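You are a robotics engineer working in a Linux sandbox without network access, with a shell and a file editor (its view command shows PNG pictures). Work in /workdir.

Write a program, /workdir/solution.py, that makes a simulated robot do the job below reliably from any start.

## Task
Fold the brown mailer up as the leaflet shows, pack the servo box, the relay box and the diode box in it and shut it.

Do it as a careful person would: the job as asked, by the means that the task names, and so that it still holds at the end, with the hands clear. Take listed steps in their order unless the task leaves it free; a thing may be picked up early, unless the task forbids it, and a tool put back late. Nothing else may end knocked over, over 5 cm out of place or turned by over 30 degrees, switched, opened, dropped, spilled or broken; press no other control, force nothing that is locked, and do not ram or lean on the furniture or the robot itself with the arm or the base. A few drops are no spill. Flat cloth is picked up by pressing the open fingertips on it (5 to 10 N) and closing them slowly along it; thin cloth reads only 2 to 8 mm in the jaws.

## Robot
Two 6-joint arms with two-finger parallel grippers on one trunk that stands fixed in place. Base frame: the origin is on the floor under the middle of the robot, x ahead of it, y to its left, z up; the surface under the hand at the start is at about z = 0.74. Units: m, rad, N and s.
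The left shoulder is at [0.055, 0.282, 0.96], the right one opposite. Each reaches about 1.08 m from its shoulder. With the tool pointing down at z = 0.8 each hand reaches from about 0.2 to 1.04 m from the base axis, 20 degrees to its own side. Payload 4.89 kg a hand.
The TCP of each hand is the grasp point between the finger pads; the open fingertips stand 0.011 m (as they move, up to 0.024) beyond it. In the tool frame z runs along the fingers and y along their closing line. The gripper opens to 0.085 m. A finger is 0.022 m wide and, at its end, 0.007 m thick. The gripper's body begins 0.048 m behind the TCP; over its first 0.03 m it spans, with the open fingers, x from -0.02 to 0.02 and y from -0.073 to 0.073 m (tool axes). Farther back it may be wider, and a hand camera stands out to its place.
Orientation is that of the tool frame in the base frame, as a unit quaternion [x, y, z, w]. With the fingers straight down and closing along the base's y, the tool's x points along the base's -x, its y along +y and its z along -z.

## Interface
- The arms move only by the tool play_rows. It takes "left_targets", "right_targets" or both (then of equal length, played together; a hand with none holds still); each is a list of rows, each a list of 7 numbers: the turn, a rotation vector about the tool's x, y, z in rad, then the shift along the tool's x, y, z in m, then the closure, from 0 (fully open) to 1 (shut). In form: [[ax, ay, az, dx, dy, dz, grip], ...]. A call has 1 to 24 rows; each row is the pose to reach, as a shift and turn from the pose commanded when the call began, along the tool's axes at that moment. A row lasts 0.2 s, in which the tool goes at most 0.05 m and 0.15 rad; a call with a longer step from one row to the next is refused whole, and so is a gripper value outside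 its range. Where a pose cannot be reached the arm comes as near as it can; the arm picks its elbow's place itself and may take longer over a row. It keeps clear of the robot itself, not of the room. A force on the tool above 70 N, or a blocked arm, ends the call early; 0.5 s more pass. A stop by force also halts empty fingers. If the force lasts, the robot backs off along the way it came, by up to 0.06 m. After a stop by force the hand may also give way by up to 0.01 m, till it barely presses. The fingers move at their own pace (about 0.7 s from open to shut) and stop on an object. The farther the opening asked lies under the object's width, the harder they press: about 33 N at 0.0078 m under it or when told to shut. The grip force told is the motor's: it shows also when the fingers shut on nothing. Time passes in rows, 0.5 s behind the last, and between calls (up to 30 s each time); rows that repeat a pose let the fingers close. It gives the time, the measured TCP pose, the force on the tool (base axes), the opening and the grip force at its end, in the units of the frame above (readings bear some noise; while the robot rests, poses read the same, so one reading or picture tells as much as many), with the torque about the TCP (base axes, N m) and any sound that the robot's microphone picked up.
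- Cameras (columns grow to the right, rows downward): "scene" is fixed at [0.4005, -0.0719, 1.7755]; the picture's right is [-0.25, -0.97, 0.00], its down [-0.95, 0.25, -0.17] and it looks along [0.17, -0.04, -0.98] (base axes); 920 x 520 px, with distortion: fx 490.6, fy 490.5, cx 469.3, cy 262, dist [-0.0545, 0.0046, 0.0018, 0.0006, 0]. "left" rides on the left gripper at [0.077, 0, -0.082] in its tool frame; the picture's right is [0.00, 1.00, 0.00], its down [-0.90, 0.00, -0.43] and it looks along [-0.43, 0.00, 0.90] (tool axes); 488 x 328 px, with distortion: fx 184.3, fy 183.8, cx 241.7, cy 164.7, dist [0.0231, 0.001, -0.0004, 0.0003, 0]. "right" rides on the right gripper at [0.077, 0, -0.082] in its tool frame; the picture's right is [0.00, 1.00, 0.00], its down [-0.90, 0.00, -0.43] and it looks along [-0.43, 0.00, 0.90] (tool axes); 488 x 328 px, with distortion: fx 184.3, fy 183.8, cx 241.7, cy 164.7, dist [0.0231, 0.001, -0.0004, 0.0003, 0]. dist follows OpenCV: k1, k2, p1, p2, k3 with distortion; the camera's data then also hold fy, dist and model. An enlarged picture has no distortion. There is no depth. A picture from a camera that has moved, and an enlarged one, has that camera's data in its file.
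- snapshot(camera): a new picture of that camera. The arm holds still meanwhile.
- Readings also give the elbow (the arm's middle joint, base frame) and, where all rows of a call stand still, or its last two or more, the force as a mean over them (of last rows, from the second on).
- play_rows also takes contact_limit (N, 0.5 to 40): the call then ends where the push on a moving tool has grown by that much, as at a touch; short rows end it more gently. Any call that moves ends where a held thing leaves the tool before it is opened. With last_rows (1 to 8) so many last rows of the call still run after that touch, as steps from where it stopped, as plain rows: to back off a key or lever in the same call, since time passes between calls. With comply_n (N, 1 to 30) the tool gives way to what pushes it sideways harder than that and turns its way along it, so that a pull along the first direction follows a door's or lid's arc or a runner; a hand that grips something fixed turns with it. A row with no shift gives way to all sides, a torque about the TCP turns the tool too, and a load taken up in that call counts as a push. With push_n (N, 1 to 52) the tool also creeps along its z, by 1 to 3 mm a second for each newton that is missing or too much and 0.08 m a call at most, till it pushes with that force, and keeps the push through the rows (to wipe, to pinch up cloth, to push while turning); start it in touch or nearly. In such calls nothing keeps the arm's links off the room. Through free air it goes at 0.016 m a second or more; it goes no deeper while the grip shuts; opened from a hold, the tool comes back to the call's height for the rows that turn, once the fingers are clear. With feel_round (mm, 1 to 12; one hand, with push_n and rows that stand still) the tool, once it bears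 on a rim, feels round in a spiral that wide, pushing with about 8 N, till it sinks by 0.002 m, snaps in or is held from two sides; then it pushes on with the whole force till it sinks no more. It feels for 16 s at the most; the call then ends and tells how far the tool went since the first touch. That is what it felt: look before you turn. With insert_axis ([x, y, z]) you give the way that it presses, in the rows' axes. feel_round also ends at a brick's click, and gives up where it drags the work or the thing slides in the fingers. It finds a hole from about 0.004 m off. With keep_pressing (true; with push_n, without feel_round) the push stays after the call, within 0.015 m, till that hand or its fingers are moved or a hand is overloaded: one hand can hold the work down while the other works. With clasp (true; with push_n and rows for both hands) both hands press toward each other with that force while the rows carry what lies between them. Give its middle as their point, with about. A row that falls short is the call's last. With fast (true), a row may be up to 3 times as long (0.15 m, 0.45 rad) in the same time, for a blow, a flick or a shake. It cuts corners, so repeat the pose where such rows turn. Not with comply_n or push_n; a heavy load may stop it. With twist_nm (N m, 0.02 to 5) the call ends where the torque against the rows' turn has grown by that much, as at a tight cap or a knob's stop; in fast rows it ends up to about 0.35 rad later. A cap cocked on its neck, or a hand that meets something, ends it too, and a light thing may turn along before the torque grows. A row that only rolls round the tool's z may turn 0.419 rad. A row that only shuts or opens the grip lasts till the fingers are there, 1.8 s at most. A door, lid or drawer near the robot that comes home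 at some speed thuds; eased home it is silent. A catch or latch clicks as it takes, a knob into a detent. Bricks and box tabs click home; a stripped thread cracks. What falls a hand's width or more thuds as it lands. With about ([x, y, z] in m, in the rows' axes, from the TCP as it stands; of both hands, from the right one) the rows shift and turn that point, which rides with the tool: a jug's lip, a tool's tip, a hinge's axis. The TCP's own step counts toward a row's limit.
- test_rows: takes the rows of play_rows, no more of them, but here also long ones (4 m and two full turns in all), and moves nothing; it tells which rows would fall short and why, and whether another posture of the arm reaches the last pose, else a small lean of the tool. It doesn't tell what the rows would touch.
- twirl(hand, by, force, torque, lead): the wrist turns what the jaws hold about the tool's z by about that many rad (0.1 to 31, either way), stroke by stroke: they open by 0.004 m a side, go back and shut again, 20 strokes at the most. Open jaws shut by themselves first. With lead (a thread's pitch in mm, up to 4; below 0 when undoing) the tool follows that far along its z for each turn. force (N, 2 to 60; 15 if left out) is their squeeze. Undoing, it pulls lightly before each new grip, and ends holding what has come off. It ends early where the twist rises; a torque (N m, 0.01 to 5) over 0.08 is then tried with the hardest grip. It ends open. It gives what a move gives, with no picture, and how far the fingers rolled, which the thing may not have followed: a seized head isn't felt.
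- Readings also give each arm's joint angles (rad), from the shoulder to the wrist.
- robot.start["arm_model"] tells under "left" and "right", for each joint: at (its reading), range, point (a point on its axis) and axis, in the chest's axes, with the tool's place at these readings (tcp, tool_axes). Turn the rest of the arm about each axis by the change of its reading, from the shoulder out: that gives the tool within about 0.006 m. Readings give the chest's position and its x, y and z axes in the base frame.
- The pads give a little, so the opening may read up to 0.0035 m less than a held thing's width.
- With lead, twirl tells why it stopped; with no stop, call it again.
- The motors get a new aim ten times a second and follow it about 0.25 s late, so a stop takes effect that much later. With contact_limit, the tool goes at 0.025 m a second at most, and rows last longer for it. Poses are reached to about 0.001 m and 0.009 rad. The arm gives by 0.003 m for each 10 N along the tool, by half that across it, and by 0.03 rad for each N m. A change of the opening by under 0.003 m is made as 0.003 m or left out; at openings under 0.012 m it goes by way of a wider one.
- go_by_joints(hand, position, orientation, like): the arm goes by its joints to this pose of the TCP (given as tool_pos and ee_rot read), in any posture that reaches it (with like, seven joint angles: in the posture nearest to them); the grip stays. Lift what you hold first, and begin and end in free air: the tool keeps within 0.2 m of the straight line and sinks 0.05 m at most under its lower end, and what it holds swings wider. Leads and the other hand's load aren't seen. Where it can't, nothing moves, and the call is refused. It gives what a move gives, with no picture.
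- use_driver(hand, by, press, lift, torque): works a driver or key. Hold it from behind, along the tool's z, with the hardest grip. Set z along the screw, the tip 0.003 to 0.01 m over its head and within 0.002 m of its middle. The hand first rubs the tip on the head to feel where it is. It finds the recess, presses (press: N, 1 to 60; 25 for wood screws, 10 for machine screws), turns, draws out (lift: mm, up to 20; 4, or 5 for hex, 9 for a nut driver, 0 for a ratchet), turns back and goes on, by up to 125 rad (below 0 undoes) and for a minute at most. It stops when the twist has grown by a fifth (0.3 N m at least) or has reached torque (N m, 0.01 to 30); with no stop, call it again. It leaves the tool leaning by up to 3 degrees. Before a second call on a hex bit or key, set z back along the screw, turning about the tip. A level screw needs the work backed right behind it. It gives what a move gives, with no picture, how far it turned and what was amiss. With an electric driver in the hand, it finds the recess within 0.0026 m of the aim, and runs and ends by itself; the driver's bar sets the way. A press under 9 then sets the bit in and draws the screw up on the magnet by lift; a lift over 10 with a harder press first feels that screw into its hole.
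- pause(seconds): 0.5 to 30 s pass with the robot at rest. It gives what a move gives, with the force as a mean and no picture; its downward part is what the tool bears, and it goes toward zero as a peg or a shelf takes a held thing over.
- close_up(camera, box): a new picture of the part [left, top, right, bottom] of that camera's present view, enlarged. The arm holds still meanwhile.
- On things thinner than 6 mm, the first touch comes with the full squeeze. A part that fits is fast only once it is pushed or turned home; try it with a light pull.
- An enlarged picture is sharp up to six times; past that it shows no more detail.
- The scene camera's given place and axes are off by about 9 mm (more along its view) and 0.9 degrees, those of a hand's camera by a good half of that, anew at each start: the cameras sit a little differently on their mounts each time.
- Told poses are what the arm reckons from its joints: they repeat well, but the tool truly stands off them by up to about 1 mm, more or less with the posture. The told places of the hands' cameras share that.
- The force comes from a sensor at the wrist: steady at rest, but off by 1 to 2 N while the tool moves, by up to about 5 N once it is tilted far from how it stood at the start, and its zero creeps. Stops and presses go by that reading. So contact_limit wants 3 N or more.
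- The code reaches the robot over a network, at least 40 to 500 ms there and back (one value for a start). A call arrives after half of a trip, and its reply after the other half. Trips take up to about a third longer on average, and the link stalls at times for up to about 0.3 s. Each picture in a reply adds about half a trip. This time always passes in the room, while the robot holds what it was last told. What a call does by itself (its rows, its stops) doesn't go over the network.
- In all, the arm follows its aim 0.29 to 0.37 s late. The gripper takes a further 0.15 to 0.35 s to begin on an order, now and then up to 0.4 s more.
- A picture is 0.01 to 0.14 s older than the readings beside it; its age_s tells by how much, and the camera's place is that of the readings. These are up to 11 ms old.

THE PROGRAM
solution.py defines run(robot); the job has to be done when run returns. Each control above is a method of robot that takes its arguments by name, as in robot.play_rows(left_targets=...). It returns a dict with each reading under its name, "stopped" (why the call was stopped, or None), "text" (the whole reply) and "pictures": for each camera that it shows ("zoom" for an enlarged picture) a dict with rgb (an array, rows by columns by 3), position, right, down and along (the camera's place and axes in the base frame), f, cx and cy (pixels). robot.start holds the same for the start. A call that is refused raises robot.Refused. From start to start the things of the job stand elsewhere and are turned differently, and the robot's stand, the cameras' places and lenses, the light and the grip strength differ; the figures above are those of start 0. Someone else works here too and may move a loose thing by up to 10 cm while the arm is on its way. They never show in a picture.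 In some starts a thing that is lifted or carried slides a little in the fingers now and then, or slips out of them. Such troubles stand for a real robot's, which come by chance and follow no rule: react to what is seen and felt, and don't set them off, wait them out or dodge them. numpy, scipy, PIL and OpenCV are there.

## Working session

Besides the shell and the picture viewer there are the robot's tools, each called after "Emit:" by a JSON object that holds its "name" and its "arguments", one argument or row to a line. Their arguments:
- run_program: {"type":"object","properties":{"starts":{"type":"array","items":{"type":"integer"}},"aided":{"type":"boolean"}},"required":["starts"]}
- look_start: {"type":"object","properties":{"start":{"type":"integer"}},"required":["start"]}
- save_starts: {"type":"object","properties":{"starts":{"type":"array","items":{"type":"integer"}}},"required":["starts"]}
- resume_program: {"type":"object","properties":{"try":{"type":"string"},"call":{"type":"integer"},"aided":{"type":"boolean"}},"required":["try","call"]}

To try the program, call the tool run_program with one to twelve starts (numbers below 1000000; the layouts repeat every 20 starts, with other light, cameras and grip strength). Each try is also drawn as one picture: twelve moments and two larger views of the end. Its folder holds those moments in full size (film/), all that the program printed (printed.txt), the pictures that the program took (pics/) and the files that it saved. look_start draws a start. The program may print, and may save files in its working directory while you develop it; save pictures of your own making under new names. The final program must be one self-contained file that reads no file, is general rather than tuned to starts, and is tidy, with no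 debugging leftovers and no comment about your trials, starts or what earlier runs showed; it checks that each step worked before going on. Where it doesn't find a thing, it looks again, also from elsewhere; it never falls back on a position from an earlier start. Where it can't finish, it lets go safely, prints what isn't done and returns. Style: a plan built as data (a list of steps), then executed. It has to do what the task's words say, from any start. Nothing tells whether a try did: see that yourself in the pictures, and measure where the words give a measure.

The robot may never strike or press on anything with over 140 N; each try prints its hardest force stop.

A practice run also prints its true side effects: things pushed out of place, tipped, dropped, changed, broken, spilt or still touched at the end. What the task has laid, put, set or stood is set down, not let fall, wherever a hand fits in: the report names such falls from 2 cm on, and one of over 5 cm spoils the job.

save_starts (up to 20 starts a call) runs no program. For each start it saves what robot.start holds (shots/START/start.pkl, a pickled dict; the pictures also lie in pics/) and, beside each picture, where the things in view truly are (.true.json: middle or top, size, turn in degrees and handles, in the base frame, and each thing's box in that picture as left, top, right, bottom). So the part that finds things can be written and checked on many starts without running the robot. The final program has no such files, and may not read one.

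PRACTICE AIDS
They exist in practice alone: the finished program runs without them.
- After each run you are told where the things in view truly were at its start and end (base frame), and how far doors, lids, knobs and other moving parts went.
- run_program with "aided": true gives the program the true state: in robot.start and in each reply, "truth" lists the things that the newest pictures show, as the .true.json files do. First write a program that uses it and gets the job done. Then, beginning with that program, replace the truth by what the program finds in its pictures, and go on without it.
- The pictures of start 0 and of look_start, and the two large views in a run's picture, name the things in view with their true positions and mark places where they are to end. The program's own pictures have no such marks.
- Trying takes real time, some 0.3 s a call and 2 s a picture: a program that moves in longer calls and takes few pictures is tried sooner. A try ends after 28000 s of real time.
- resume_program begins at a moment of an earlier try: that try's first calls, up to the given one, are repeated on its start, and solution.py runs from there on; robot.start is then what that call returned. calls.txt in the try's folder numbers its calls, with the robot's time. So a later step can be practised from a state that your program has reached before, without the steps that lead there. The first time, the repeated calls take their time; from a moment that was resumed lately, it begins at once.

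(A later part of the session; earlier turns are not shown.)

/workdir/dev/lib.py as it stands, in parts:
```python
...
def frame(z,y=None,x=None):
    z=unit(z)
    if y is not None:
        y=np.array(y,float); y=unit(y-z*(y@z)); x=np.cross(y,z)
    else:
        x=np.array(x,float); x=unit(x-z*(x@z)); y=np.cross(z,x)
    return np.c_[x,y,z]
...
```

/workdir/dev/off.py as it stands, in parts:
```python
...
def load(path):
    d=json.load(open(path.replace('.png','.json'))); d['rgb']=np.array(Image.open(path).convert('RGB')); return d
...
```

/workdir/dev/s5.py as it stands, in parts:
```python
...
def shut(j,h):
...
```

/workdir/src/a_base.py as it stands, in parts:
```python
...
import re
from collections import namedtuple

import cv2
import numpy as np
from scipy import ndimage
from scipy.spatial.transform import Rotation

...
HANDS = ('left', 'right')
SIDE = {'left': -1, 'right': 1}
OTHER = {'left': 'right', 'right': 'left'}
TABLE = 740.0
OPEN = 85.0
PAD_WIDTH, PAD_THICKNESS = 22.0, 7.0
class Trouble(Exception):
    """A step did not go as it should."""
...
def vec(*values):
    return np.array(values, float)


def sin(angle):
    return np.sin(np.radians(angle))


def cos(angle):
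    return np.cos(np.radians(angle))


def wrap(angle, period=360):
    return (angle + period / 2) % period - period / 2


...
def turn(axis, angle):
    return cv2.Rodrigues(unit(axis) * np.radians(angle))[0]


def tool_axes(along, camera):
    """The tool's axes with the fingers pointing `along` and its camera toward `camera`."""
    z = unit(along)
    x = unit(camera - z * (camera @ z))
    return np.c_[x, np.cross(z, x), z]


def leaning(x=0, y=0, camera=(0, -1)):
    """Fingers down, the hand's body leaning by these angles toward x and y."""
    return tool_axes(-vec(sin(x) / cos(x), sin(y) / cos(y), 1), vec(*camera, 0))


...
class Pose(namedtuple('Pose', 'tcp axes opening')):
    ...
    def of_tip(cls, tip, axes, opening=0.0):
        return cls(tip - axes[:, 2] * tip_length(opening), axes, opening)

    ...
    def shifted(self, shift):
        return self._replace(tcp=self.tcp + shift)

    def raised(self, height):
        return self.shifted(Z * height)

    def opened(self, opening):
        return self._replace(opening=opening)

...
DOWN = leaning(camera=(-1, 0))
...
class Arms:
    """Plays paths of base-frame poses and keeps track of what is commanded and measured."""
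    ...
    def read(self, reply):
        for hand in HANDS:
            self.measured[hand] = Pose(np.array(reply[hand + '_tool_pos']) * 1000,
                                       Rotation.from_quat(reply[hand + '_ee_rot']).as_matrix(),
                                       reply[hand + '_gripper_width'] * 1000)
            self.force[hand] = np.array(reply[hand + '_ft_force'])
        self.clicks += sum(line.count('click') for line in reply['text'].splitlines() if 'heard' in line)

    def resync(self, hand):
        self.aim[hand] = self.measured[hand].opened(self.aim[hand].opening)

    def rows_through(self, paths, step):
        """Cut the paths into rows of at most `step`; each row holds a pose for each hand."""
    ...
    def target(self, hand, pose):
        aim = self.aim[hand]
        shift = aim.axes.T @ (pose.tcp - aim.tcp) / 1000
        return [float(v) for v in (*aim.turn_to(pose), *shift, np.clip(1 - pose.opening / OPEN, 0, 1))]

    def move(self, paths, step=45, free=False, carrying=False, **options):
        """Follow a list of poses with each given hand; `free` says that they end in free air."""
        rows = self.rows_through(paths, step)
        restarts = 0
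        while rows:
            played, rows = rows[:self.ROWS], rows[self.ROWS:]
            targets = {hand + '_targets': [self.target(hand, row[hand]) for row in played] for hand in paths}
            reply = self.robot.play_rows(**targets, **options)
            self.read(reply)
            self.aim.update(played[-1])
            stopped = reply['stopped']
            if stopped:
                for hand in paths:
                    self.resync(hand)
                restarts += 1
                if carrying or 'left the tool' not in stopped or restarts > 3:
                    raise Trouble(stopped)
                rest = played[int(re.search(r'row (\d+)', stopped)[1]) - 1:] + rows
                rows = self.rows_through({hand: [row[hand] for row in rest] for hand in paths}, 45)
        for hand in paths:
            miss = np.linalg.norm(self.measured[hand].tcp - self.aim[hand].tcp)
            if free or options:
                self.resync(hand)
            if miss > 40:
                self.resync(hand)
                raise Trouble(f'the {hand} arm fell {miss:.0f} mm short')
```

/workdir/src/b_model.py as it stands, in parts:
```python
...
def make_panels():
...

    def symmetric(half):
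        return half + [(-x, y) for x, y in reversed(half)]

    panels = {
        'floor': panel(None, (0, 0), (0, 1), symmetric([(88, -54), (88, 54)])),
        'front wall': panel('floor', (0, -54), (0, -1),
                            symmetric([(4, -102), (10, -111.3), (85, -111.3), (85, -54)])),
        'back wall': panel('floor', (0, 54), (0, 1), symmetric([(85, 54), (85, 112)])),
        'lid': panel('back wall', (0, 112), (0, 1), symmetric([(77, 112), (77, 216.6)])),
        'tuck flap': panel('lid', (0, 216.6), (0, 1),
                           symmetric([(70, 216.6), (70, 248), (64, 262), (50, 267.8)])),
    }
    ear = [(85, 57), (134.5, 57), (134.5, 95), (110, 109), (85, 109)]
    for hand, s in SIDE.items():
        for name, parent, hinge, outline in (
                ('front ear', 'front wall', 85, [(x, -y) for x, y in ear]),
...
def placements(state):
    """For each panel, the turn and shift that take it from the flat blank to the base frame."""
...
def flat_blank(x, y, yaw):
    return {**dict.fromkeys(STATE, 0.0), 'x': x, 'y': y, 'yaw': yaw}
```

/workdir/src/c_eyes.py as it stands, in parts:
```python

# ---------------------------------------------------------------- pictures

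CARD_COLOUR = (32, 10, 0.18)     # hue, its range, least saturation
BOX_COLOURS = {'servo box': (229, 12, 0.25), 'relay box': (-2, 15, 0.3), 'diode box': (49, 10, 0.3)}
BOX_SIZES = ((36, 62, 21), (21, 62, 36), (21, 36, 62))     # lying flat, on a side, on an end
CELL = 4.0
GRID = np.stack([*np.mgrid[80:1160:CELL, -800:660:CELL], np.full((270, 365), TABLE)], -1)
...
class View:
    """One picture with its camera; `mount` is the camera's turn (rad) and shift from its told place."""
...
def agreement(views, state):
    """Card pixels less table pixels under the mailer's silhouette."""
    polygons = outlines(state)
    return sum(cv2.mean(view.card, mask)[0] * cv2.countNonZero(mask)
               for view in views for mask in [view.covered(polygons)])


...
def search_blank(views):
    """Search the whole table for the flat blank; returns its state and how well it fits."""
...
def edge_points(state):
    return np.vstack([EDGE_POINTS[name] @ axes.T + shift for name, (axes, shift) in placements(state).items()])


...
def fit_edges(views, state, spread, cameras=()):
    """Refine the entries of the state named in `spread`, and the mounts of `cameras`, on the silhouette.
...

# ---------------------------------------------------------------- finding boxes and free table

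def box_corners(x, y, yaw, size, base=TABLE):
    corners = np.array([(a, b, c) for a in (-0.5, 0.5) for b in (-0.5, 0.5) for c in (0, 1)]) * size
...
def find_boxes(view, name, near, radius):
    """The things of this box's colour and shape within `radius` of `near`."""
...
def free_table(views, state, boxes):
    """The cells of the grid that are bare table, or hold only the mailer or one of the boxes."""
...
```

```bash
cd /workdir; python3 - <<'E'
import re
p='src/a_base.py'; s=open(p).read()
old=s[s.index("    def move(self, paths"):]
new='''    def move(self, paths, step=45, free=False, carrying=False, **options):
        """Follow a list of poses with each given hand; `free` says that they end in free air.

        Returns whether the move ended at a touch that `contact_limit` asked for.
        """
        rows, restarts = self.rows_through(paths, step), 0
        while rows:
            played, rows = rows[:self.ROWS], rows[self.ROWS:]
            targets = {hand + '_targets': [self.target(hand, row[hand]) for row in played] for hand in paths}
            reply = self.robot.play_rows(**targets, **options)
            self.read(reply)
            self.aim.update(played[-1])
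            stopped = reply['stopped']
            if not stopped:
                continue
            for hand in paths:
                self.resync(hand)
            let_go = 'left the tool' in stopped
            if 'contact_limit' in options and not let_go:
                return True
            restarts += 1
            if carrying or not let_go or restarts > 3:
                raise Trouble(stopped)
            rest = played[int(re.search(r'row (\\d+)', stopped)[1]) - 1:] + rows
            rows = self.rows_through({hand: [row[hand] for row in rest] for hand in paths}, step)
        for hand in paths:
            miss = np.linalg.norm(self.measured[hand].tcp - self.aim[hand].tcp)
            if free or 'push_n' in options or miss > 40:
                self.resync(hand)
            if miss > 40:
                raise Trouble(f'the {hand} arm fell {miss:.0f} mm short')
        return False
'''
s=s.replace(old,new)
open(p,'w').write(s)
E
cat > src/d_job.py <<'E'


# ---------------------------------------------------------------- the job

CAMERAS = ('scene', *HANDS)
Hold = namedtuple('Hold', 'tip lean camera opening force')
HOLDS = {     # for the right hand, just above the card; mirrored for the left
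    'floor': Hold((-15, 25, 12), (35, 15), (0, -1), 0, 25),
    'back wall': Hold((5, 82, 11.5), (35, 10), (0, -1), 0, 20),
    'side flap': Hold((145, 0, 11.3), (30, 0), (1, 0), OPEN, 25),
    'side wall': Hold((93, -18, 63.5), (30, 0), (1, 0), 44, 30),
}


class Job:
    """The robot, and what is known of the table, the mailer and the boxes."""

    def __init__(self, robot):
        self.robot, self.arms = robot, Arms(robot)
        self.mounts = {camera: np.zeros(6) for camera in CAMERAS}
        self.state = self.room = self.work_place = None
        self.boxes, self.holds = {}, {}

    @property
    def axes(self):
        return turn(Z, self.state['yaw'])

    @property
    def origin(self):
        return vec(self.state['x'], self.state['y'], TABLE)

    def at(self, tip, axes, opening=0.0):
        """The pose with the fingertips at this place, given in the mailer's frame."""
        return Pose.of_tip(self.origin + self.axes @ tip, self.axes @ axes, opening)

    def touching(self, point, side, axes):
        """The pose in which the shut fingertips touch `point` from `side`."""
        toward = np.clip(side @ axes[:, :2] / 0.2, -1, 1)
        return self.at(point + axes[:, :2] @ (toward * (PAD_WIDTH / 2, PAD_THICKNESS)), axes)

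    def tip(self, hand):
        return (self.arms.measured[hand].tip - self.origin) @ self.axes

    def force(self, hand):
        return self.arms.force[hand] @ self.axes

    def point(self, panel, x, y):
        """Where this point of the flat blank is now, in the mailer's frame."""
        axes, shift = placements(self.state)[panel]
        return (axes @ vec(x, y, CARD / 2) + shift - self.origin) @ self.axes

    def go(self, hand, path, **options):
        return self.arms.move({hand: path}, **options)

    def back_out(self, hand, height=60):
        self.go(hand, [self.arms.aim[hand].raised(height)], free=True)

    def stand_by(self, hand):
        """Bring the hand to where its camera sees the mailer between the open fingers."""
        s = SIDE[hand]
        self.go(hand, [self.at((165 * s, -50, 170), leaning(20 * s, 0, (s, -1)), OPEN)], free=True)

    def hold(self, hand, where):
        """Press the mailer down with this hand, unless it does so already."""
        s, hold = SIDE[hand], HOLDS[where]
        if self.holds.get(hand) == where and self.force(hand)[2] > hold.force / 2:
            return False
        self.release(hand)
        mirror = vec(s, 1, 1)
        axes = leaning(*hold.lean * mirror[:2], hold.camera * mirror[:2])
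        self.go(hand, [self.at((hold.tip + lift) * mirror, axes, hold.opening)
                       for lift in (vec(25, 0, 60), vec(0, 0, 0))], free=True)
        self.holds[hand] = where
        self.go(hand, [self.arms.aim[hand]] * 4, push_n=hold.force, keep_pressing=True,
                insert_axis=(-Z @ self.arms.aim[hand].axes).tolist())
        if self.force(hand)[2] < hold.force / 2 or abs(self.tip(hand)[2] - hold.tip[2] + 4) > 7:
            self.release(hand)
            raise Trouble(f'the {hand} hand did not find the {where}')
        return True

    def release(self, hand):
        if self.holds.pop(hand, None):
            self.back_out(hand)

    def view(self, camera):
        return View(camera, self.robot.snapshot(camera=camera)['pictures'][camera], self.mounts[camera])

    def views(self):
        return [self.view(camera) for camera in CAMERAS]

    def look(self, creases=()):
        """Find the mailer's place anew, and the angles at which these creases now rest."""
        self.state = track(self.views(), self.state, creases)


# ---------------------------------------------------------------- making room

LOOKOUTS = ((400, 300, 1050), (600, 250, 1050), (400, 500, 1100))
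WORK_YAW = -90
BLANK_MIDDLE = vec(0, 55, 0)
PRESS_POINTS = ((0, -85), (0, 165), (0, 240), *((s * x, y) for s in (-1, 1) for x, y in
                                                ((180, 0), (118, 0), (100, 165), (108, 80), (108, -80))))


def look_out(job, place=LOOKOUTS[0]):
    """Raise both hands over the table and take a picture with each camera."""
    paths = {}
    for hand, aim in job.arms.aim.items():
        paths[hand] = [aim.raised(max(TABLE + 130 - aim.tcp[2], 0)), Pose(place * vec(1, -SIDE[hand], 1), DOWN, OPEN)]
    job.arms.move(paths, free=True)
    return job.views()


def find_blank(job):
    for place in LOOKOUTS:
        views = look_out(job, place)
        state, fit = search_blank(views)
        if fit > 0.55:
            job.state, edges = fit_edges(views[1:], state, {'x': 20, 'y': 20, 'yaw': 5})
            if edges > 100:
                return views
    raise Trouble('the flat mailer is not to be seen')


def find_box(job, name, views):
    """Note where the box lies; the hands' cameras count before the scene's."""
    found = [(box.fit - 0.1 * (view.camera == 'scene'), box) for view in views
             for box in find_boxes(view, name, job.origin[:2], 700)]
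    if found:
        job.boxes[name] = max(found)[1]
    return bool(found)


def room_at(job, points):
    """How far the free table reaches round each point."""
    cells = (np.reshape(points, (-1, np.shape(points)[-1]))[:, :2] - GRID[0, 0, :2]) / CELL
    return ndimage.map_coordinates(job.room, cells.T, order=1)


def survey(job):
    """Find the things, and choose where to fold: lid away from the robot, with free table all round."""
    views = find_blank(job)
    missing = [name for name in BOX_COLOURS if not find_box(job, name, views)]
    for place in LOOKOUTS[1:]:
        if missing:
            more = look_out(job, place)
            missing = [name for name in missing if not find_box(job, name, more)]
    if missing:
        raise Trouble(f'the {missing[0]} is not to be seen')
    job.room = ndimage.distance_transform_edt(free_table(views, job.state, job.boxes.values())) * CELL
    outline = edge_points(flat_blank(0, 0, WORK_YAW))[::4, 0, :2]
    job.work_place = max((vec(x, y) for x in range(380, 560, 5) for y in range(-140, 80, 10)),
                         key=lambda place: min(room_at(job, outline + place).min(), 45)
                         - 0.15 * np.linalg.norm((place - (450, 0)) * (1, 0.5)))


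def at_work_place(job):
    return np.linalg.norm(job.origin[:2] - job.work_place) < 15 and abs(wrap(job.state['yaw'] - WORK_YAW)) < 4


def slide_blank(job):
    """Slide and turn the flat blank toward the work place under two pressing fingers."""
    start = job.origin + job.axes @ BLANK_MIDDLE
    shift = vec(*job.work_place, TABLE) + turn(Z, WORK_YAW) @ BLANK_MIDDLE - start
    swing = 0 if shift[0] < -60 else np.clip(1.25 * wrap(WORK_YAW - job.state['yaw']), -75, 75)

    def where(point, part):
        arm = turn(Z, job.state['yaw'] + swing * part) @ (vec(*point, 0) - BLANK_MIDDLE)
        return start + 1.15 * shift * part + arm

    def merit(pair):
        left, right = (np.array([where(point, part) for part in (0, 0.5, 1)]) for point in pair)
        both = np.vstack([left, right])
        return (min((left - right)[:, 1].min(), 260) - 0.3 * np.linalg.norm(np.mean(pair, 0) - BLANK_MIDDLE[:2])
                + 5 * min(room_at(job, both).min(), 35) + min(both[:, 0].min(), 340))

    points = dict(zip(HANDS, max(product(PRESS_POINTS, repeat=2), key=merit)))
    height = dict.fromkeys(HANDS, CARD)

    def through(*stations):
        return {hand: [Pose.of_tip(where(points[hand], part) + Z * (height[hand] + lift),
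                                   leaning(0, -12 * SIDE[hand], (-1, 0))) for part, lift in stations]
                for hand in HANDS}

    job.arms.move(through((0, 100), (0, 8)), free=True)
    idle = dict(job.arms.force)
    for _ in range(3):
        job.arms.move(through((0, 0), (0, 0)), step=5)
        lacking = {hand: 6 - (job.arms.force[hand] - idle[hand])[2] for hand in HANDS}
        for hand in HANDS:
            height[hand] -= 0.42 * lacking[hand]
        if max(map(abs, lacking.values())) < 3:
            break
    job.arms.move(through(*((part, 0) for part in np.linspace(0, 1, 5))), step=20)
    job.arms.move(through((1, 8), (1, 60)), free=True)


def calibrate(job):
    """Learn how the cameras sit on their mounts, from several views of the flat blank."""
    views = []
    for tip, lean, camera in (((150, 40, 220), 10, (0, -1)), ((140, 70, 120), 20, (1, 0)),
                              ((165, -50, 170), 20, (1, -1))):
        job.arms.move({hand: [job.at(tip * vec(s, 1, 1), leaning(lean * s, 0, camera * vec(s, 1)), OPEN)]
                       for hand, s in SIDE.items()}, free=True)
        views += [job.view(hand) for hand in HANDS]
    views.append(job.view('scene'))
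    job.state, edges = fit_edges(views, job.state, {'x': 20, 'y': 20, 'yaw': 5}, CAMERAS)
    if edges < 500:
        raise Trouble('the mailer does not match its pictures')


# ---------------------------------------------------------------- handling the boxes

SHOULDERS = {'left': vec(55, 282), 'right': vec(55, -282)}
GRIP_HEIGHT = 8
Slot = namedtuple('Slot', 'x y grip_offset')
SLOTS = {'servo box': Slot(-47, 13.5, 0), 'relay box': Slot(47, 13.5, 0), 'diode box': Slot(0, -6, 24)}


def grip_pose(box, offset=0):
    """Across the box's width, `offset` from its middle toward the hand's camera."""
    axes = turn(Z, wrap(box.yaw - 90, 180)) @ DOWN
    return Pose.of_tip(vec(box.x, box.y, TABLE + GRIP_HEIGHT) + axes[:, 0] * offset, axes, box.size[0])


def see_box(job, hand, name):
    """Note where the box lies, seen from a hand that hovers over its last known place."""
    last = job.boxes[name]
    found = find_boxes(job.view(hand), name, vec(last.x, last.y), 200)
    if found:
        job.boxes[name] = max(found, key=lambda box: box.fit)
    return bool(found)


def search_box(job, hand, name):
    """Look for a box that is not at its last known place."""
    last = job.boxes[name]
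    for shift in ((0, 0), (-80, -80), (-80, 80)):
        job.go(hand, [Pose(vec(last.x, last.y, TABLE + 290) + (*shift, 0), DOWN, OPEN)], free=True)
        if find_box(job, name, [job.view('scene'), job.view(hand)]):
            return
    raise Trouble(f'the {name} is not to be seen')


def pick_up(job, hand, name, offset=0):
    """Close in on the box, looking on the way, and grip it; returns the pose of the grip."""
    near = False
    for _ in range(8):
        box = job.boxes[name]
        job.go(hand, [grip_pose(box, offset).raised(box.size[2] + (5 if near else 90)).opened(OPEN)], free=True)
        if not see_box(job, hand, name):
            search_box(job, hand, name)
        seen = job.boxes[name]
        stayed = np.hypot(seen.x - box.x, seen.y - box.y) < (8 if near else 40)
        if near and stayed:
            break
        near = stayed
    else:
        raise Trouble(f'the {name} keeps moving')
    grip, width = grip_pose(seen, offset), seen.size[0]
    if job.go(hand, [grip.raised(seen.size[2]).opened(width + 30)], step=20) or \
            job.go(hand, [grip.opened(width + 30)], contact_limit=10):
        raise Trouble(f'the fingers came down on the {name}')
    grip = grip.opened(width - 8)
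    job.go(hand, [grip])
    if abs(job.arms.measured[hand].opening - width) > 5:
        raise Trouble(f'the fingers missed the {name}')
    return grip


def carry(job, hand, name, path):
    """Carry the box along the path and set it down gently at its end."""
    end, box = path[-1], job.boxes[name]
    try:
        job.go(hand, [*path[:-1], end.raised(10)], step=30, carrying=True)
        if job.arms.measured[hand].opening < end.opening + 2:
            raise Trouble(f'the {name} slipped out of the fingers')
        job.go(hand, [end.raised(-1)], carrying=True, contact_limit=6)
    finally:
        job.boxes[name] = box._replace(x=job.arms.measured[hand].tcp[0], y=job.arms.measured[hand].tcp[1])
    job.go(hand, [job.arms.aim[hand].opened(box.size[0] + 7)])


def clearance(job, name, places):
    """How clear each place is of the mailer, where it lies and where it will be folded, and of the other boxes."""
    places = np.atleast_2d(places)
    near = [cdist(places, edge_points(job.state)[::3, 0, :2]).min(1) - 75, job.work_place[1] - 340 - places[:, 1]]
    near += [cdist(places, [box[:2]])[:, 0] - 95 for other, box in job.boxes.items() if other != name]
    return np.min(near, 0)


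def set_aside(job, name):
    """Set the box down on free table to the right of the work place."""
    box = job.boxes[name]
    places = GRID[::2, ::2, :2].reshape(-1, 2)
    merit = (5 * np.minimum(room_at(job, places), 65) + 5 * np.minimum(clearance(job, name, places), 20)
             - np.linalg.norm(places - job.work_place - (20, -380), axis=1))
    place = places[merit.argmax()]
    hand = min(HANDS, key=lambda hand: cdist([SHOULDERS[hand]], [box[:2], place]).max() - 80 * SIDE[hand])
    job.go(OTHER[hand], [Pose(vec(380, 520 * SIDE[hand], 1050), DOWN, OPEN)], free=True)
    grip = pick_up(job, hand, name)
    end = Pose(vec(*place, grip.tcp[2]), DOWN, grip.opening)
    carry(job, hand, name, [grip.raised(32), end.raised(32), end])
    job.go(hand, [job.arms.aim[hand].raised(30), end.raised(110).opened(OPEN)], free=True)
    if not see_box(job, hand, name):
        search_box(job, hand, name)


def is_aside(job, name):
    return clearance(job, name, job.boxes[name][:2])[0] > -20


def pack(job, name):
    """Set the box down in the tray, then nudge it to its side: the hand is too wide to get there."""
    slot, hand, axes = SLOTS[name], 'right', leaning()
    box = job.boxes[name]
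    job.go(hand, [grip_pose(box).raised(150).opened(OPEN)], free=True)
    grip = pick_up(job, hand, name, slot.grip_offset)
    width, _, height = job.boxes[name].size
    entry, y = np.clip(slot.x, -24, 26), slot.y - slot.grip_offset

    def over(x, y, z):
        return job.at((x, y, z + GRIP_HEIGHT), axes, width).opened(grip.opening)

    above, ahead = WALL_TOP + 12, min(y, 0)
    carry(job, hand, name, [grip.raised(32), over(190, ahead, 32), over(150, ahead, above), over(entry, ahead, above),
                            over(entry, y, 30), over(entry, y, CARD)])
    job.back_out(hand, height + 5)
    if slot.x:
        s, reach, low = np.sign(slot.x), width / 2 + 14.5, CARD + height - 10
        start, end = entry - s * (reach + 4), slot.x - s * reach
        job.go(hand, [job.at((start, y, low + 20), axes)] * 3, step=15)
        job.go(hand, [job.at((start, y, low), axes)], contact_limit=8)
        job.go(hand, [job.at((end, y, low), axes), job.at((end - 3 * s, y, low), axes)], step=8)
    job.go(hand, [job.at((0, -15, 60), axes, job.arms.aim[hand].opening), job.at((0, -15, 100), axes, 40)], free=True)


def is_packed(job, name):
    job.go('right', [job.at((10, -15, 120), leaning(), OPEN)], free=True)
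    inside = [box for box in find_boxes(job.view('right'), name, job.origin[:2], 90)
              if (abs((vec(box.x, box.y, TABLE) - job.origin) @ job.axes) < (62, 35, 1)).all()]
    job.stand_by('right')
    return bool(inside)
E
cat > src/e_folds.py <<'E'


# ---------------------------------------------------------------- folding

def swung(hinge, outward, angle, radius, up=Z):
    """The point on the outer face of a panel folded by `angle`, at `radius` from its hinge."""
    return (hinge + (outward * cos(angle) + up * sin(angle)) * radius
            + outer_normal(outward, angle, up) * CARD / 2)


def outer_normal(outward, angle, up=Z):
    return outward * sin(angle) - up * cos(angle)


def lift_by_edge(job, hand, hinge, outward, length, axes, preload, arc):
    """Press a fingertip against the edge of a flat panel and carry the edge up by friction.

    `arc` lists angles, each with how much farther the finger presses in there.
    """
    def at(angle, radius, lift):
        return job.touching(swung(hinge, outward, angle, radius) + Z * lift, outward, axes)

    job.go(hand, [at(0, length + 8, 80), at(0, length + 8, 5)], free=True)
    idle = job.force(hand)
    for depth in (1, 2.2, 3.4):
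        job.go(hand, [at(0, length + 8, -depth)], step=4)
        bearing = (job.force(hand) - idle)[2]
        if bearing > 1.5:
            break
    table, radius = job.tip(hand)[2], length - preload / 2
    for _ in range(3):
        job.go(hand, [at(0, radius, 0.35 * (bearing - 1) - depth)], step=4)
        force = job.force(hand) - idle
        lacking = preload - (force @ outward - 0.5 * max(force[2], 0))
        if lacking < 1:
            break
        radius -= np.clip(0.6 * lacking, 0.8, 3)
    angles, deeper = np.transpose(arc)
    job.go(hand, [at(angle, radius - np.interp(angle, angles, deeper), table)
                  for angle in np.linspace(0, angles[-1], 14)[1:]], step=6)


def sink(job, hand, pose_at, height, limit=40):
    """Lower the fingers until they truly are at `height`, or push with `limit`; the arm gives under load."""
    aim = job.tip(hand)[2]
    for _ in range(6):
        now, force = job.tip(hand)[2], np.linalg.norm(job.force(hand))
        if now < height + 1 or force > limit:
            break
        aim -= min(1.4 * (now - height), 0.3 * (limit - force) + 2, 12)
        job.go(hand, [pose_at(max(height, now - 12), aim)], step=3)


def raise_front_wall(job, hand):
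    def at(angle, radius, x):
        return job.touching(swung(vec(x, -54, CARD / 2), -Y, angle, radius), -Y, leaning())

    lift_by_edge(job, hand, vec(25, -54, CARD / 2), -Y, 57.3, leaning(), 10, ((0, 0), (40, 0), (65, -2)))
    job.go(hand, [at(78, 51, 25), at(90, 49, 30), at(105, 48, 38), at(120, 48, 46)], step=8)
    job.go(hand, [at(90, 48, 46), at(60, 50, 46), at(45, 70, 46), at(45, 70, 46).raised(50)], step=20, free=True)


def break_back_crease(job, hand):
    """Hinge the floor up by its front wall while the back wall is held flat, then lay the floor down again."""
    def at(angle, opening=0, y=0):
        fold = vec(0, 54, CARD / 2) + turn(X, -angle) @ vec(40, y - 108, 0)
        tilt = turn(X, -0.55 * angle)
        return job.at(fold + tilt @ vec(0, 0, 34), tilt @ leaning(camera=(1, 0)), opening)

    job.go(hand, [at(0, 70, -8).raised(60), at(0, 70, -8)], free=True)
    job.go(hand, [at(0, 50, -4), at(0, 30), at(0, 30), at(0), at(0), at(0)])
    job.go(hand, [at(angle) for angle in (9, 18, 27, 36, 45, 55, 55, 46, 37, 28)], step=13)
    job.release(OTHER[hand])
    job.go(OTHER[hand], [job.at((-170, 0, 110), leaning(-30, 0, (-1, 0)), OPEN)], free=True)
    job.go(hand, [at(angle) for angle in (20, 10, 1)], step=15)
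    job.look(['back wall'])
    job.hold(OTHER[hand], 'side flap')
    job.go(hand, [job.arms.aim[hand].opened(70)])
    job.back_out(hand, 80)


def swing_back_wall(job, hand):
    """Swing the back wall far over, with the lid as a lever."""
    def at(angle, radius, below=0):
        return job.touching(swung(vec(-20, 54, CARD / 2), Y, angle, radius) - Z * below, Y, leaning())

    _, y, z = job.point('tuck flap', 0, 267.8)
    rest = np.degrees(np.arctan2(z, y - 54))
    job.go(hand, [job.at((120, 120, 220), leaning()), at(rest + 25, 235), at(rest, 228), at(rest, 228, 24)], free=True)
    job.go(hand, [at(rest, 212, 20)], step=8)
    job.go(hand, [at(angle, 212, 20) for angle in np.linspace(rest, max(rest, 50), 6)]
           + [at(angle, 212, 25) for angle in range(60, 91, 10) if angle > rest]
           + [at(angle, 187) for angle in range(100, 141, 10)], step=25)
    job.go(hand, [at(angle, 187) for angle in range(130, 69, -10)]
           + [at(60, 200), at(60, 250), job.at((160, 80, 250), leaning())], step=35, free=True)


def overfold_back_wall(job, hand):
    """Reach behind the lid and press the back wall down toward the floor."""
    def axes(lean, roll):
        return turn(vec(-sin(65), cos(65), 0), lean) @ leaning(camera=(cos(roll), sin(roll)))

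    def at(angle, x, lean, roll=-80, radius=46):
        return job.touching(swung(vec(x, 54, CARD / 2), Y, angle, radius), outer_normal(Y, angle), axes(lean, roll))

    job.go(hand, [job.at((200, 110, 170), axes(35, -80)), job.at((140, 140, 70), axes(58, -80)), at(50, 66, 58)],
           free=True)
    job.go(hand, [at(70, 66, 58), at(80, 64, 55), at(90, 62, 52), at(100, 58, 46, -82), at(110, 54, 40, -85),
                  at(122, 47, 30, -88, 48), at(135, 40, 20, -90, 50)], step=10)
    sink(job, hand, lambda height, aim: job.at((36, 18 + height / 4, aim), axes(20, -90)), 17)
    job.go(hand, [at(135, 45, 20, -90), at(110, 55, 40, -85), at(90, 62, 52), at(65, 66, 58),
                  job.at((150, 110, 80), axes(50, -80)), job.at((200, 60, 130), leaning(20, 10))], step=20, free=True)


def push_front_wall(job, hand, angles):
    """Get behind the front wall and fold it through these angles; returns the way back."""
    s = SIDE[hand]

    def at(angle, radius):
        return job.touching(swung(vec(30 * s, -54, CARD / 2), -Y, angle, radius), -Y, leaning(0, -15))

    job.go(hand, [job.at((30 * s, -120, 90), leaning()), job.at((30 * s, -120, 32), leaning())], free=True)
    path = [job.at((30 * s, -100, 32), leaning())]
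    path += [at(angle, np.interp(angle, (95, 135), (48, 53))) for angle in angles]
    job.go(hand, path, step=10)
    return path[:0:-1] + [at(70, 55), at(70, 55).raised(50)]


def overfold_front_wall(job, hand):
    way_back = push_front_wall(job, hand, (80, 95, 110, 125, 135))
    sink(job, hand, lambda height, aim: job.at((30, -9 - 0.35 * height, aim), leaning(0, -15)), 16, limit=34)
    job.go(hand, way_back, step=20, free=True)


EAR_SWEEPS = {     # the ear's angle; the fingertip's radius, the hand's lean outward and backward, the tip's height
    'back': ((-65, 40, 45, 8, 18), (-37, 40, 45, 5, 18), (0, 38, 48, 0, 16), (45, 38, 45, -5, 14),
             (90, 38, 38, -15, 14), (120, 40, 30, -22, 15), (170, 42, 28, -24, 15)),
    'front': ((-65, 38, 0, 0, 30), (-30, 38, 10, 0, 28), (0, 38, 25, 0, 22), (45, 38, 35, 0, 15),
              (90, 30, 40, 0, 13), (120, 32, 40, -3, 13), (170, 42, 42, 8, 14)),
}


def fold_ear(job, hand, wall):
    s, back = SIDE[hand], 1 if wall == 'back' else -1
    angles, *columns = np.transpose(EAR_SWEEPS[wall])

    def at(angle):
        radius, outward, backward, height = (np.interp(angle, angles, column) for column in columns)
        pose = job.touching(swung(vec(85 * s, 54 * back, height), X * s, angle, radius, -Y * back),
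                            outer_normal(X * s, angle, -Y * back), leaning(outward * s, backward))
        return pose.raised(TABLE + height - pose.tip[2])

    start, end = at(-65), at(70)
    if wall == 'back':
        job.go(hand, [job.at((200 * s, -20, 120), leaning(20 * s)), job.at((200 * s, 110, 80), leaning(45 * s, 8)),
                      start.shifted(job.axes @ vec(45 * s, 25, 15)), start], free=True)
    else:
        job.go(hand, [start.raised(60), start], free=True)
    job.go(hand, [at(angle) for angle in (*range(-45, 91, 15), 105, 121, 137, 153, 168, 168)], step=11)
    job.go(hand, [at(135), at(110), at(90), end, end.shifted(job.axes @ vec(50 * s, 0, 45))], step=20, free=True)


def square_walls(job, hand):
    """Folding the ears opens the front and back walls a little: push them upright again."""
    s = SIDE[hand]

    def behind_lid(angle, radius=190):
        return job.touching(swung(vec(20 * s, 54, CARD / 2), Y, angle, radius), Y, leaning())

    way_in = [job.at((160 * s, 60, 250), leaning()), behind_lid(62, 200).raised(60)]
    job.go(hand, [*way_in, behind_lid(62, 200)], free=True)
    job.go(hand, [behind_lid(angle) for angle in (80, 90, 102, 102)], step=15)
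    job.go(hand, [behind_lid(75), *way_in[::-1], job.at((150 * s, -70, 150), leaning())], free=True)
    job.go(hand, push_front_wall(job, hand, (75, 90, 100, 100)), step=20, free=True)


def roll_side_wall(job, hand):
    """Raise the side flap, roll it over the ears and click its inner wall into the floor."""
    s, y = SIDE[hand], -6
    outward, hinge, upright = X * s, vec(88 * s, y, CARD / 2), leaning(camera=(s, 0))

    def at_edge(angle, radius, below=0):
        return job.touching(swung(hinge, outward, angle, radius) - Z * below, outward, upright)

    def behind(x, z, roll=0):
        return job.at((s * x, y, z), leaning(0, -8, (s * cos(roll), -sin(roll))))

    def astride(x, z, opening, lean=0):
        """The inner fingertip at (x, z), the outer one beyond the wall."""
        return job.at((s * (x + opening / 2 * cos(lean)), y, z + opening / 2 * sin(lean)),
                      leaning(-lean * s, -8), opening)

    lift_by_edge(job, hand, hinge, outward, 122, upright, 5, ((0, 0), (15, 1), (30, 1), (36, 1.3)))
    job.go(hand, [at_edge(25, 121), at_edge(15, 123), at_edge(12, 130), at_edge(1, 130)], step=12)
    job.go(hand, [at_edge(1, 119)] + [at_edge(angle, np.interp(angle, (5, 20, 65), (119, 117.5, 116)),
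                                              np.interp(angle, (40, 65), (8, 0))) for angle in range(5, 66, 5)], step=8)
    job.go(hand, [behind(125, 108), behind(105, 108), behind(85, 105), behind(68, 94, 30), behind(56, 78, 70),
                  behind(49, 66, 90)], step=8)
    job.clicks_before = job.arms.clicks
    job.go(hand, [astride(49, 66, 15), astride(49, 66, 30), astride(50, 66, 45), astride(50, 45, 45),
                  astride(51, 28, 45), astride(51, 28, 45)], step=5)
    job.go(hand, [astride(58, 24, 38, 4), astride(66, 22, 31, 8), astride(73, 21, 24, 8), astride(77, 21, 19, 8),
                  astride(77, 21, 19, 8)], step=5)
    for height, opening in ((21, 15), (21, 10), (14, 10)):
        job.go(hand, [astride(79.5, height, opening, 8)] * 2, step=5)
    job.go(hand, [astride(71, 20, 31, 8)] * 4)
    job.go(hand, [astride(71, 100, 31)], free=True)


def up_lid(angle):
    """Along a panel that has swung forward by `angle` from upright."""
    return vec(0, -sin(angle), cos(angle))


def lid_angle(job):
    return job.state['back wall'] + job.state['lid'] - 90


def break_tuck_flap(job, hand):
    """Pinch the tuck flap and bend it forward while the lid leans back."""
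    s = SIDE[hand]

    def at(lid, flap, opening=0, beyond=20):
        fold = LID_HINGE + X * 20 * s + LID_DEPTH * up_lid(lid)
        pinch = job.at(fold + beyond * up_lid(flap), turn(X, flap) @ leaning(camera=(s, 0)))
        return pinch.opened(opening)

    start = vec(0, job.state['tuck flap']) + lid_angle(job)
    bent, rest = vec(-55, 50), vec(-24, 28)
    job.go(hand, [job.at((150 * s, 0, 260), leaning(camera=(s, 0)), 60), at(*start, 60, 80), at(*start, 60)], free=True)
    job.go(hand, [at(*start, 20)] + [at(*start)] * 3)
    job.go(hand, [at(*angles) for angles in (*np.linspace(start, bent, 9), *np.linspace(bent, rest, 5))], step=15)
    job.go(hand, [at(*rest, 60)] * 4 + [at(*rest, 60, 80), job.at((150 * s, 0, 240), leaning(camera=(s, 0)), 60)],
           free=True)


def fold_wing(job, hand):
    """Pinch the wing and turn it, sweep it on against the lid, and squeeze the fold."""
    outward, up, front = X * SIDE[hand], up_lid(lid_angle(job)), up_lid(lid_angle(job) + 90)
    crease, axes = LID_HINGE + outward * 77, tool_axes(-up - outward, outward - up)

    def pinching(angle, opening, away=0):
        swing = turn(np.cross(outward, front), angle)
        return job.at(crease + up * 62 + swing @ (outward * 30 - axes[:, 2] * away), swing @ axes).opened(opening)

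    def astride(out, ahead, opening, away=0):
        """The front finger `ahead` of the lid, and `out` beyond the crease."""
        tip = crease + outward * out + up * 75 + front * (ahead - opening / 2)
        return job.at(tip + axes @ vec(PAD_WIDTH / 2, 0, -away), axes, opening)

    set_angle = max(job.state[hand + ' wing'], 0)
    if set_angle < 40:
        job.go(hand, [pinching(set_angle, 50, 110), pinching(set_angle, 50)], free=True)
        job.go(hand, [pinching(set_angle, 0)] * 4)
        job.go(hand, [pinching(angle, 0) for angle in (*np.linspace(set_angle, 110, 12), 110, 100, 90, 80, 70, 60)])
        job.go(hand, [pinching(60, 25)] * 3 + [pinching(60, 25, 50)], step=20)
    job.go(hand, [astride(70, 15, 40, 10), astride(45, 15, 40)], step=20, free=True)
    job.go(hand, [astride(24, 21, 42), astride(12, 27, 44), astride(1.4, 30, 44), astride(1.4, 30, 44)], step=5)
    job.go(hand, [astride(-15, 27, 35), astride(-23, 18, 22), astride(-25, 10, 14), astride(-25, 10, 14)], step=4)
    job.go(hand, [astride(-25, CARD / 2, 0)] * 4)
    job.go(hand, [astride(-25, 16, 30)] * 3 + [astride(-25, 35, 50)] + [astride(-25, 60, 75)] * 3
           + [astride(-25, 60, 75, 90)], step=12, free=True)


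def shut_lid(job, hand):
    """Push the lid over with one finger, curl the tuck flap in with the other, and press the lid home."""
    s = SIDE[hand]

    def on_lid(lid, inset):
        return LID_HINGE + X * 10 * s + (LID_DEPTH - inset) * up_lid(lid) + CARD / 2 * up_lid(lid - 90)

    def pushing(lid, inset, lean, opening):
        return job.at(on_lid(lid, inset) + up_lid(lean + 90) * opening / 2, turn(X, lean) @ leaning(camera=(s, 0)),
                      opening)

    def curling(lid, flap, lean, reach):
        on_flap = (LID_HINGE + X * 10 * s + LID_DEPTH * up_lid(lid) + reach * up_lid(lid + flap)
                   + CARD / 2 * up_lid(lid + flap - 90))
        inset = (on_lid(lid, 0) - on_flap) @ up_lid(lean) / cos(lid - lean)
        return pushing(lid, inset, lean, np.linalg.norm(on_flap - on_lid(lid, inset)))

    start = lid_angle(job) - 11
    behind = pushing(start, 12, -15, OPEN)
    job.go(hand, [job.at((120 * s, 70, 260), leaning(10 * s, 10, (s, 0)), OPEN), behind.raised(90), behind], free=True)
    job.go(hand, [pushing(lid, 12, -15, OPEN) for lid in np.linspace(start, 55, 10)], step=10)
    job.go(hand, [pushing(55, 12, -10, 42)] * 2, step=5)
    job.go(hand, [curling(55, 55, -5, 30), curling(55, 70, 0, 30), curling(55, 85, 6, 30), curling(55, 100, 12, 28),
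                  curling(55, 112, 15, 26), curling(55, 112, 15, 26)], step=4)
    job.go(hand, [curling(60, 112, 17, 25), curling(65, 112, 20, 25), curling(72, 106, 22, 24)], step=4)
    home = pushing(90, 30, 0, 70)
    job.go(hand, [pushing(72, 30, 0, 60)] * 2 + [pushing(80, 30, 0, 65), home, home.raised(-2)], step=5)
    job.back_out(hand, 80)
E
cat > src/f_plan.py <<'E'


# ---------------------------------------------------------------- the plan

Step = namedtuple('Step', 'words action check tries', defaults=[lambda job: True, 3])


def held(hand, where, action):
    """The action, done while the other hand holds the mailer down."""
    def held_action(job):
        if job.hold(OTHER[hand], where):
            job.release(hand)
            job.stand_by(hand)
            job.look()
        action(job)
    return held_action


def fold(words, action, hand, hold, angles, **details):
    """A step after which each crease named in `angles` has to rest in the given range."""
    def check(job):
        job.stand_by(hand)
        job.look(list(angles))
        return all(low <= job.state[crease] <= high for crease, (low, high) in angles.items())
    return Step(words, held(hand, hold, partial(action, hand=hand, **details)), check)


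def blank_is_placed(job):
    find_blank(job)
    return at_work_place(job)


def clear_hands(job):
    for hand in HANDS:
        job.release(hand)
        job.stand_by(hand)


PLAN = [
    Step('find the mailer and the boxes', survey),
    *(Step(f'set the {name} aside', partial(set_aside, name=name), partial(is_aside, name=name), 5)
      for name in ('relay box', 'diode box', 'servo box')),
    Step('find the mailer again', find_blank),
    Step('slide the mailer to the work place', slide_blank, blank_is_placed, 12),
    Step('calibrate the cameras', calibrate),
    fold('raise the front wall', raise_front_wall, 'right', 'floor', {'front wall': (45, 100)}),
    fold('break the back crease', break_back_crease, 'right', 'back wall', {'back wall': (8, 100)}),
    fold('raise the back wall', swing_back_wall, 'right', 'side flap', {'back wall': (50, 100)}),
    fold('set the back wall upright', overfold_back_wall, 'right', 'side flap', {'back wall': (80, 105)}),
    fold('set the front wall upright', overfold_front_wall, 'right', 'side flap', {'front wall': (80, 105)}),
    *(fold(f'fold the {hand} {wall} ear in', fold_ear, hand, 'side flap', {f'{hand} {wall} ear': (65, 120)}, wall=wall)
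      for hand in ('right', 'left') for wall in ('back', 'front')),
    fold('square the front and back walls', square_walls, 'left', 'side flap',
         {'front wall': (82, 100), 'back wall': (82, 100)}),
    *(fold(f'roll the {hand} side wall in', roll_side_wall, hand, hold,
           {f'{hand} outer wall': (80, 100), f'{hand} wall top': (60, 120), f'{hand} inner wall': (60, 120)})
      for hand, hold in (('left', 'side flap'), ('right', 'side wall'))),
    fold('crease the tuck flap', break_tuck_flap, 'right', 'side wall', {'lid': (-40, -10), 'tuck flap': (35, 90)}),
    *(Step(f'pack the {name}', held('right', 'side wall', partial(pack, name=name)), partial(is_packed, name=name), 5)
      for name in SLOTS),
    *(fold(f'fold the {hand} wing in', fold_wing, hand, 'side wall', {f'{hand} wing': (85, 120)})
      for hand in ('right', 'left')),
    fold('shut the lid', shut_lid, 'left', 'side wall', {'lid': (85, 100), 'tuck flap': (80, 100)}),
    Step('take the hands away', clear_hands),
]


def let_go(job, hands):
    """Open these hands a little and lift them clear."""
    for hand in hands:
        job.holds.pop(hand, None)
        with suppress(Trouble, job.robot.Refused):
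            pose = job.arms.aim[hand]
            job.go(hand, [pose.opened(min(job.arms.measured[hand].opening + 15, OPEN))])
            job.back_out(hand, max(TABLE + 130 - pose.tip[2], 20))


def carry_out(job, step):
    for _ in range(step.tries):
        try:
            step.action(job)
            if step.check(job):
                return True
        except (Trouble, job.robot.Refused) as trouble:
            print(f'Could not {step.words}: {trouble}')
            let_go(job, [hand for hand in HANDS if hand not in job.holds])
    return False


def run(robot):
    job = Job(robot)
    for index, step in enumerate(PLAN):
        if not carry_out(job, step):
            let_go(job, HANDS)
            print('Not done:', '; '.join(step.words for step in PLAN[index:]))
            return
    print('The mailer is folded, packed and shut.')
E
python3 - <<'E'
p='/workdir/src/a_base.py'; s=open(p).read()
s=s.replace("from collections import namedtuple\n","from collections import namedtuple\nfrom contextlib import suppress\nfrom functools import partial\nfrom itertools import product\n")
s=s.replace("from scipy.spatial.transform","from scipy.spatial.distance import cdist\nfrom scipy.spatial.transform")
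open(p,'w').write(s)
p='/workdir/src/c_eyes.py'; s=open(p).read()
s=s.replace('''

# ---------------------------------------------------------------- finding boxes and free table''','''

def track(views, state, creases):
    """The mailer's state in these views, where only the named creases may have changed by much."""
    for name in creases:
        state = max(({**state, name: angle} for angle in range(-40, 125, 5)), key=lambda trial: agreement(views, trial))
    return fit_edges(views, state, {**dict.fromkeys(STATE, 3), 'x': 8, 'y': 8, 'yaw': 2})[0]


# ---------------------------------------------------------------- finding boxes and free table''')
open(p,'w').write(s)
E
sed -n 1,60p dev/model.py; cat runs/033_start16/pics/297_right.json | head -c 900
```

```text
def mirrored(half): return half+[(-x,y) for x,y in half[::-1]]
def make_panels():
    P={'base':(None,None,None,mirrored([(88,-54),(88,54)])),
       'FW':('base',(0,-54),(0,-1),mirrored([(0,-101.3),(7,-104.2),(10,-111.3),(85,-111.3),(85,-54)])[:-1]),
       'BW':('base',(0,54),(0,1),mirrored([(85,54),(85,112)])),
       'LID':('BW',(0,112),(0,1),mirrored([(77,112),(77,216.6)])),
       'TF':('LID',(0,216.6),(0,1),mirrored([(70,216.6),(70,248),(64,262),(50,267.8)]))}
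    for n,s in (('L',-1),('R',1)):
        m=lambda pts: [(s*x,y) for x,y in pts]; ear=[(85,57),(134.5,57),(134.5,95),(110,109),(85,109)]
        P[n+'FE']=('FW',(s*85,0),(s,0),m([(x,-y) for x,y in ear])); P[n+'BE']=('BW',(s*85,0),(s,0),m(ear))
        P[n+'OW']=('base',(s*88,0),(s,0),m([(88,-55.5),(146.4,-55.5),(146.4,55.5),(88,55.5)]))
        P[n+'WT']=(n+'OW',(s*146.4,0),(s,0),m([(146.4,-52),(153.3,-52),(153.3,52),(146.4,52)]))
        P[n+'IW']=(n+'WT',(s*153.3,0),(s,0),m([(153.3,-51),(210,-48),(210,48),(153.3,51)]))
        P[n+'LW']=('LID',(s*77,0),(s,0),m([(77,114),(85,114.5),(100,124),(115,142),(126,160),(126,194),(77,210)]))
    return P
PANELS=make_panels()
def place(name,ang):
    """(R,t): flat-blank coordinates of a panel -> mailer frame"""
    parent,piv,out,_=PANELS[name]
    if parent is None: return np.eye(3),np.zeros(3)
    R,t=place(parent,ang); p=A(*piv,1.4); Q=rot(np.cross(A(*out,0),Z),ang.get(name,0))
    return R@Q,t+R@(p-Q@p)
{"position": [0.407, -0.0257, 0.9357], "right": [0.2299, 0.9629, -0.1415], "down": [0.6763, -0.0536, 0.7347], "along": [0.6998, -0.2646, -0.6636], "f": 184.3, "cx": 241.7, "cy": 164.7, "fy": 183.8, "dist": [0.0231, 0.001, -0.0004, 0.0003, 0], "model": "radial", "age_s": 0.02}
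```

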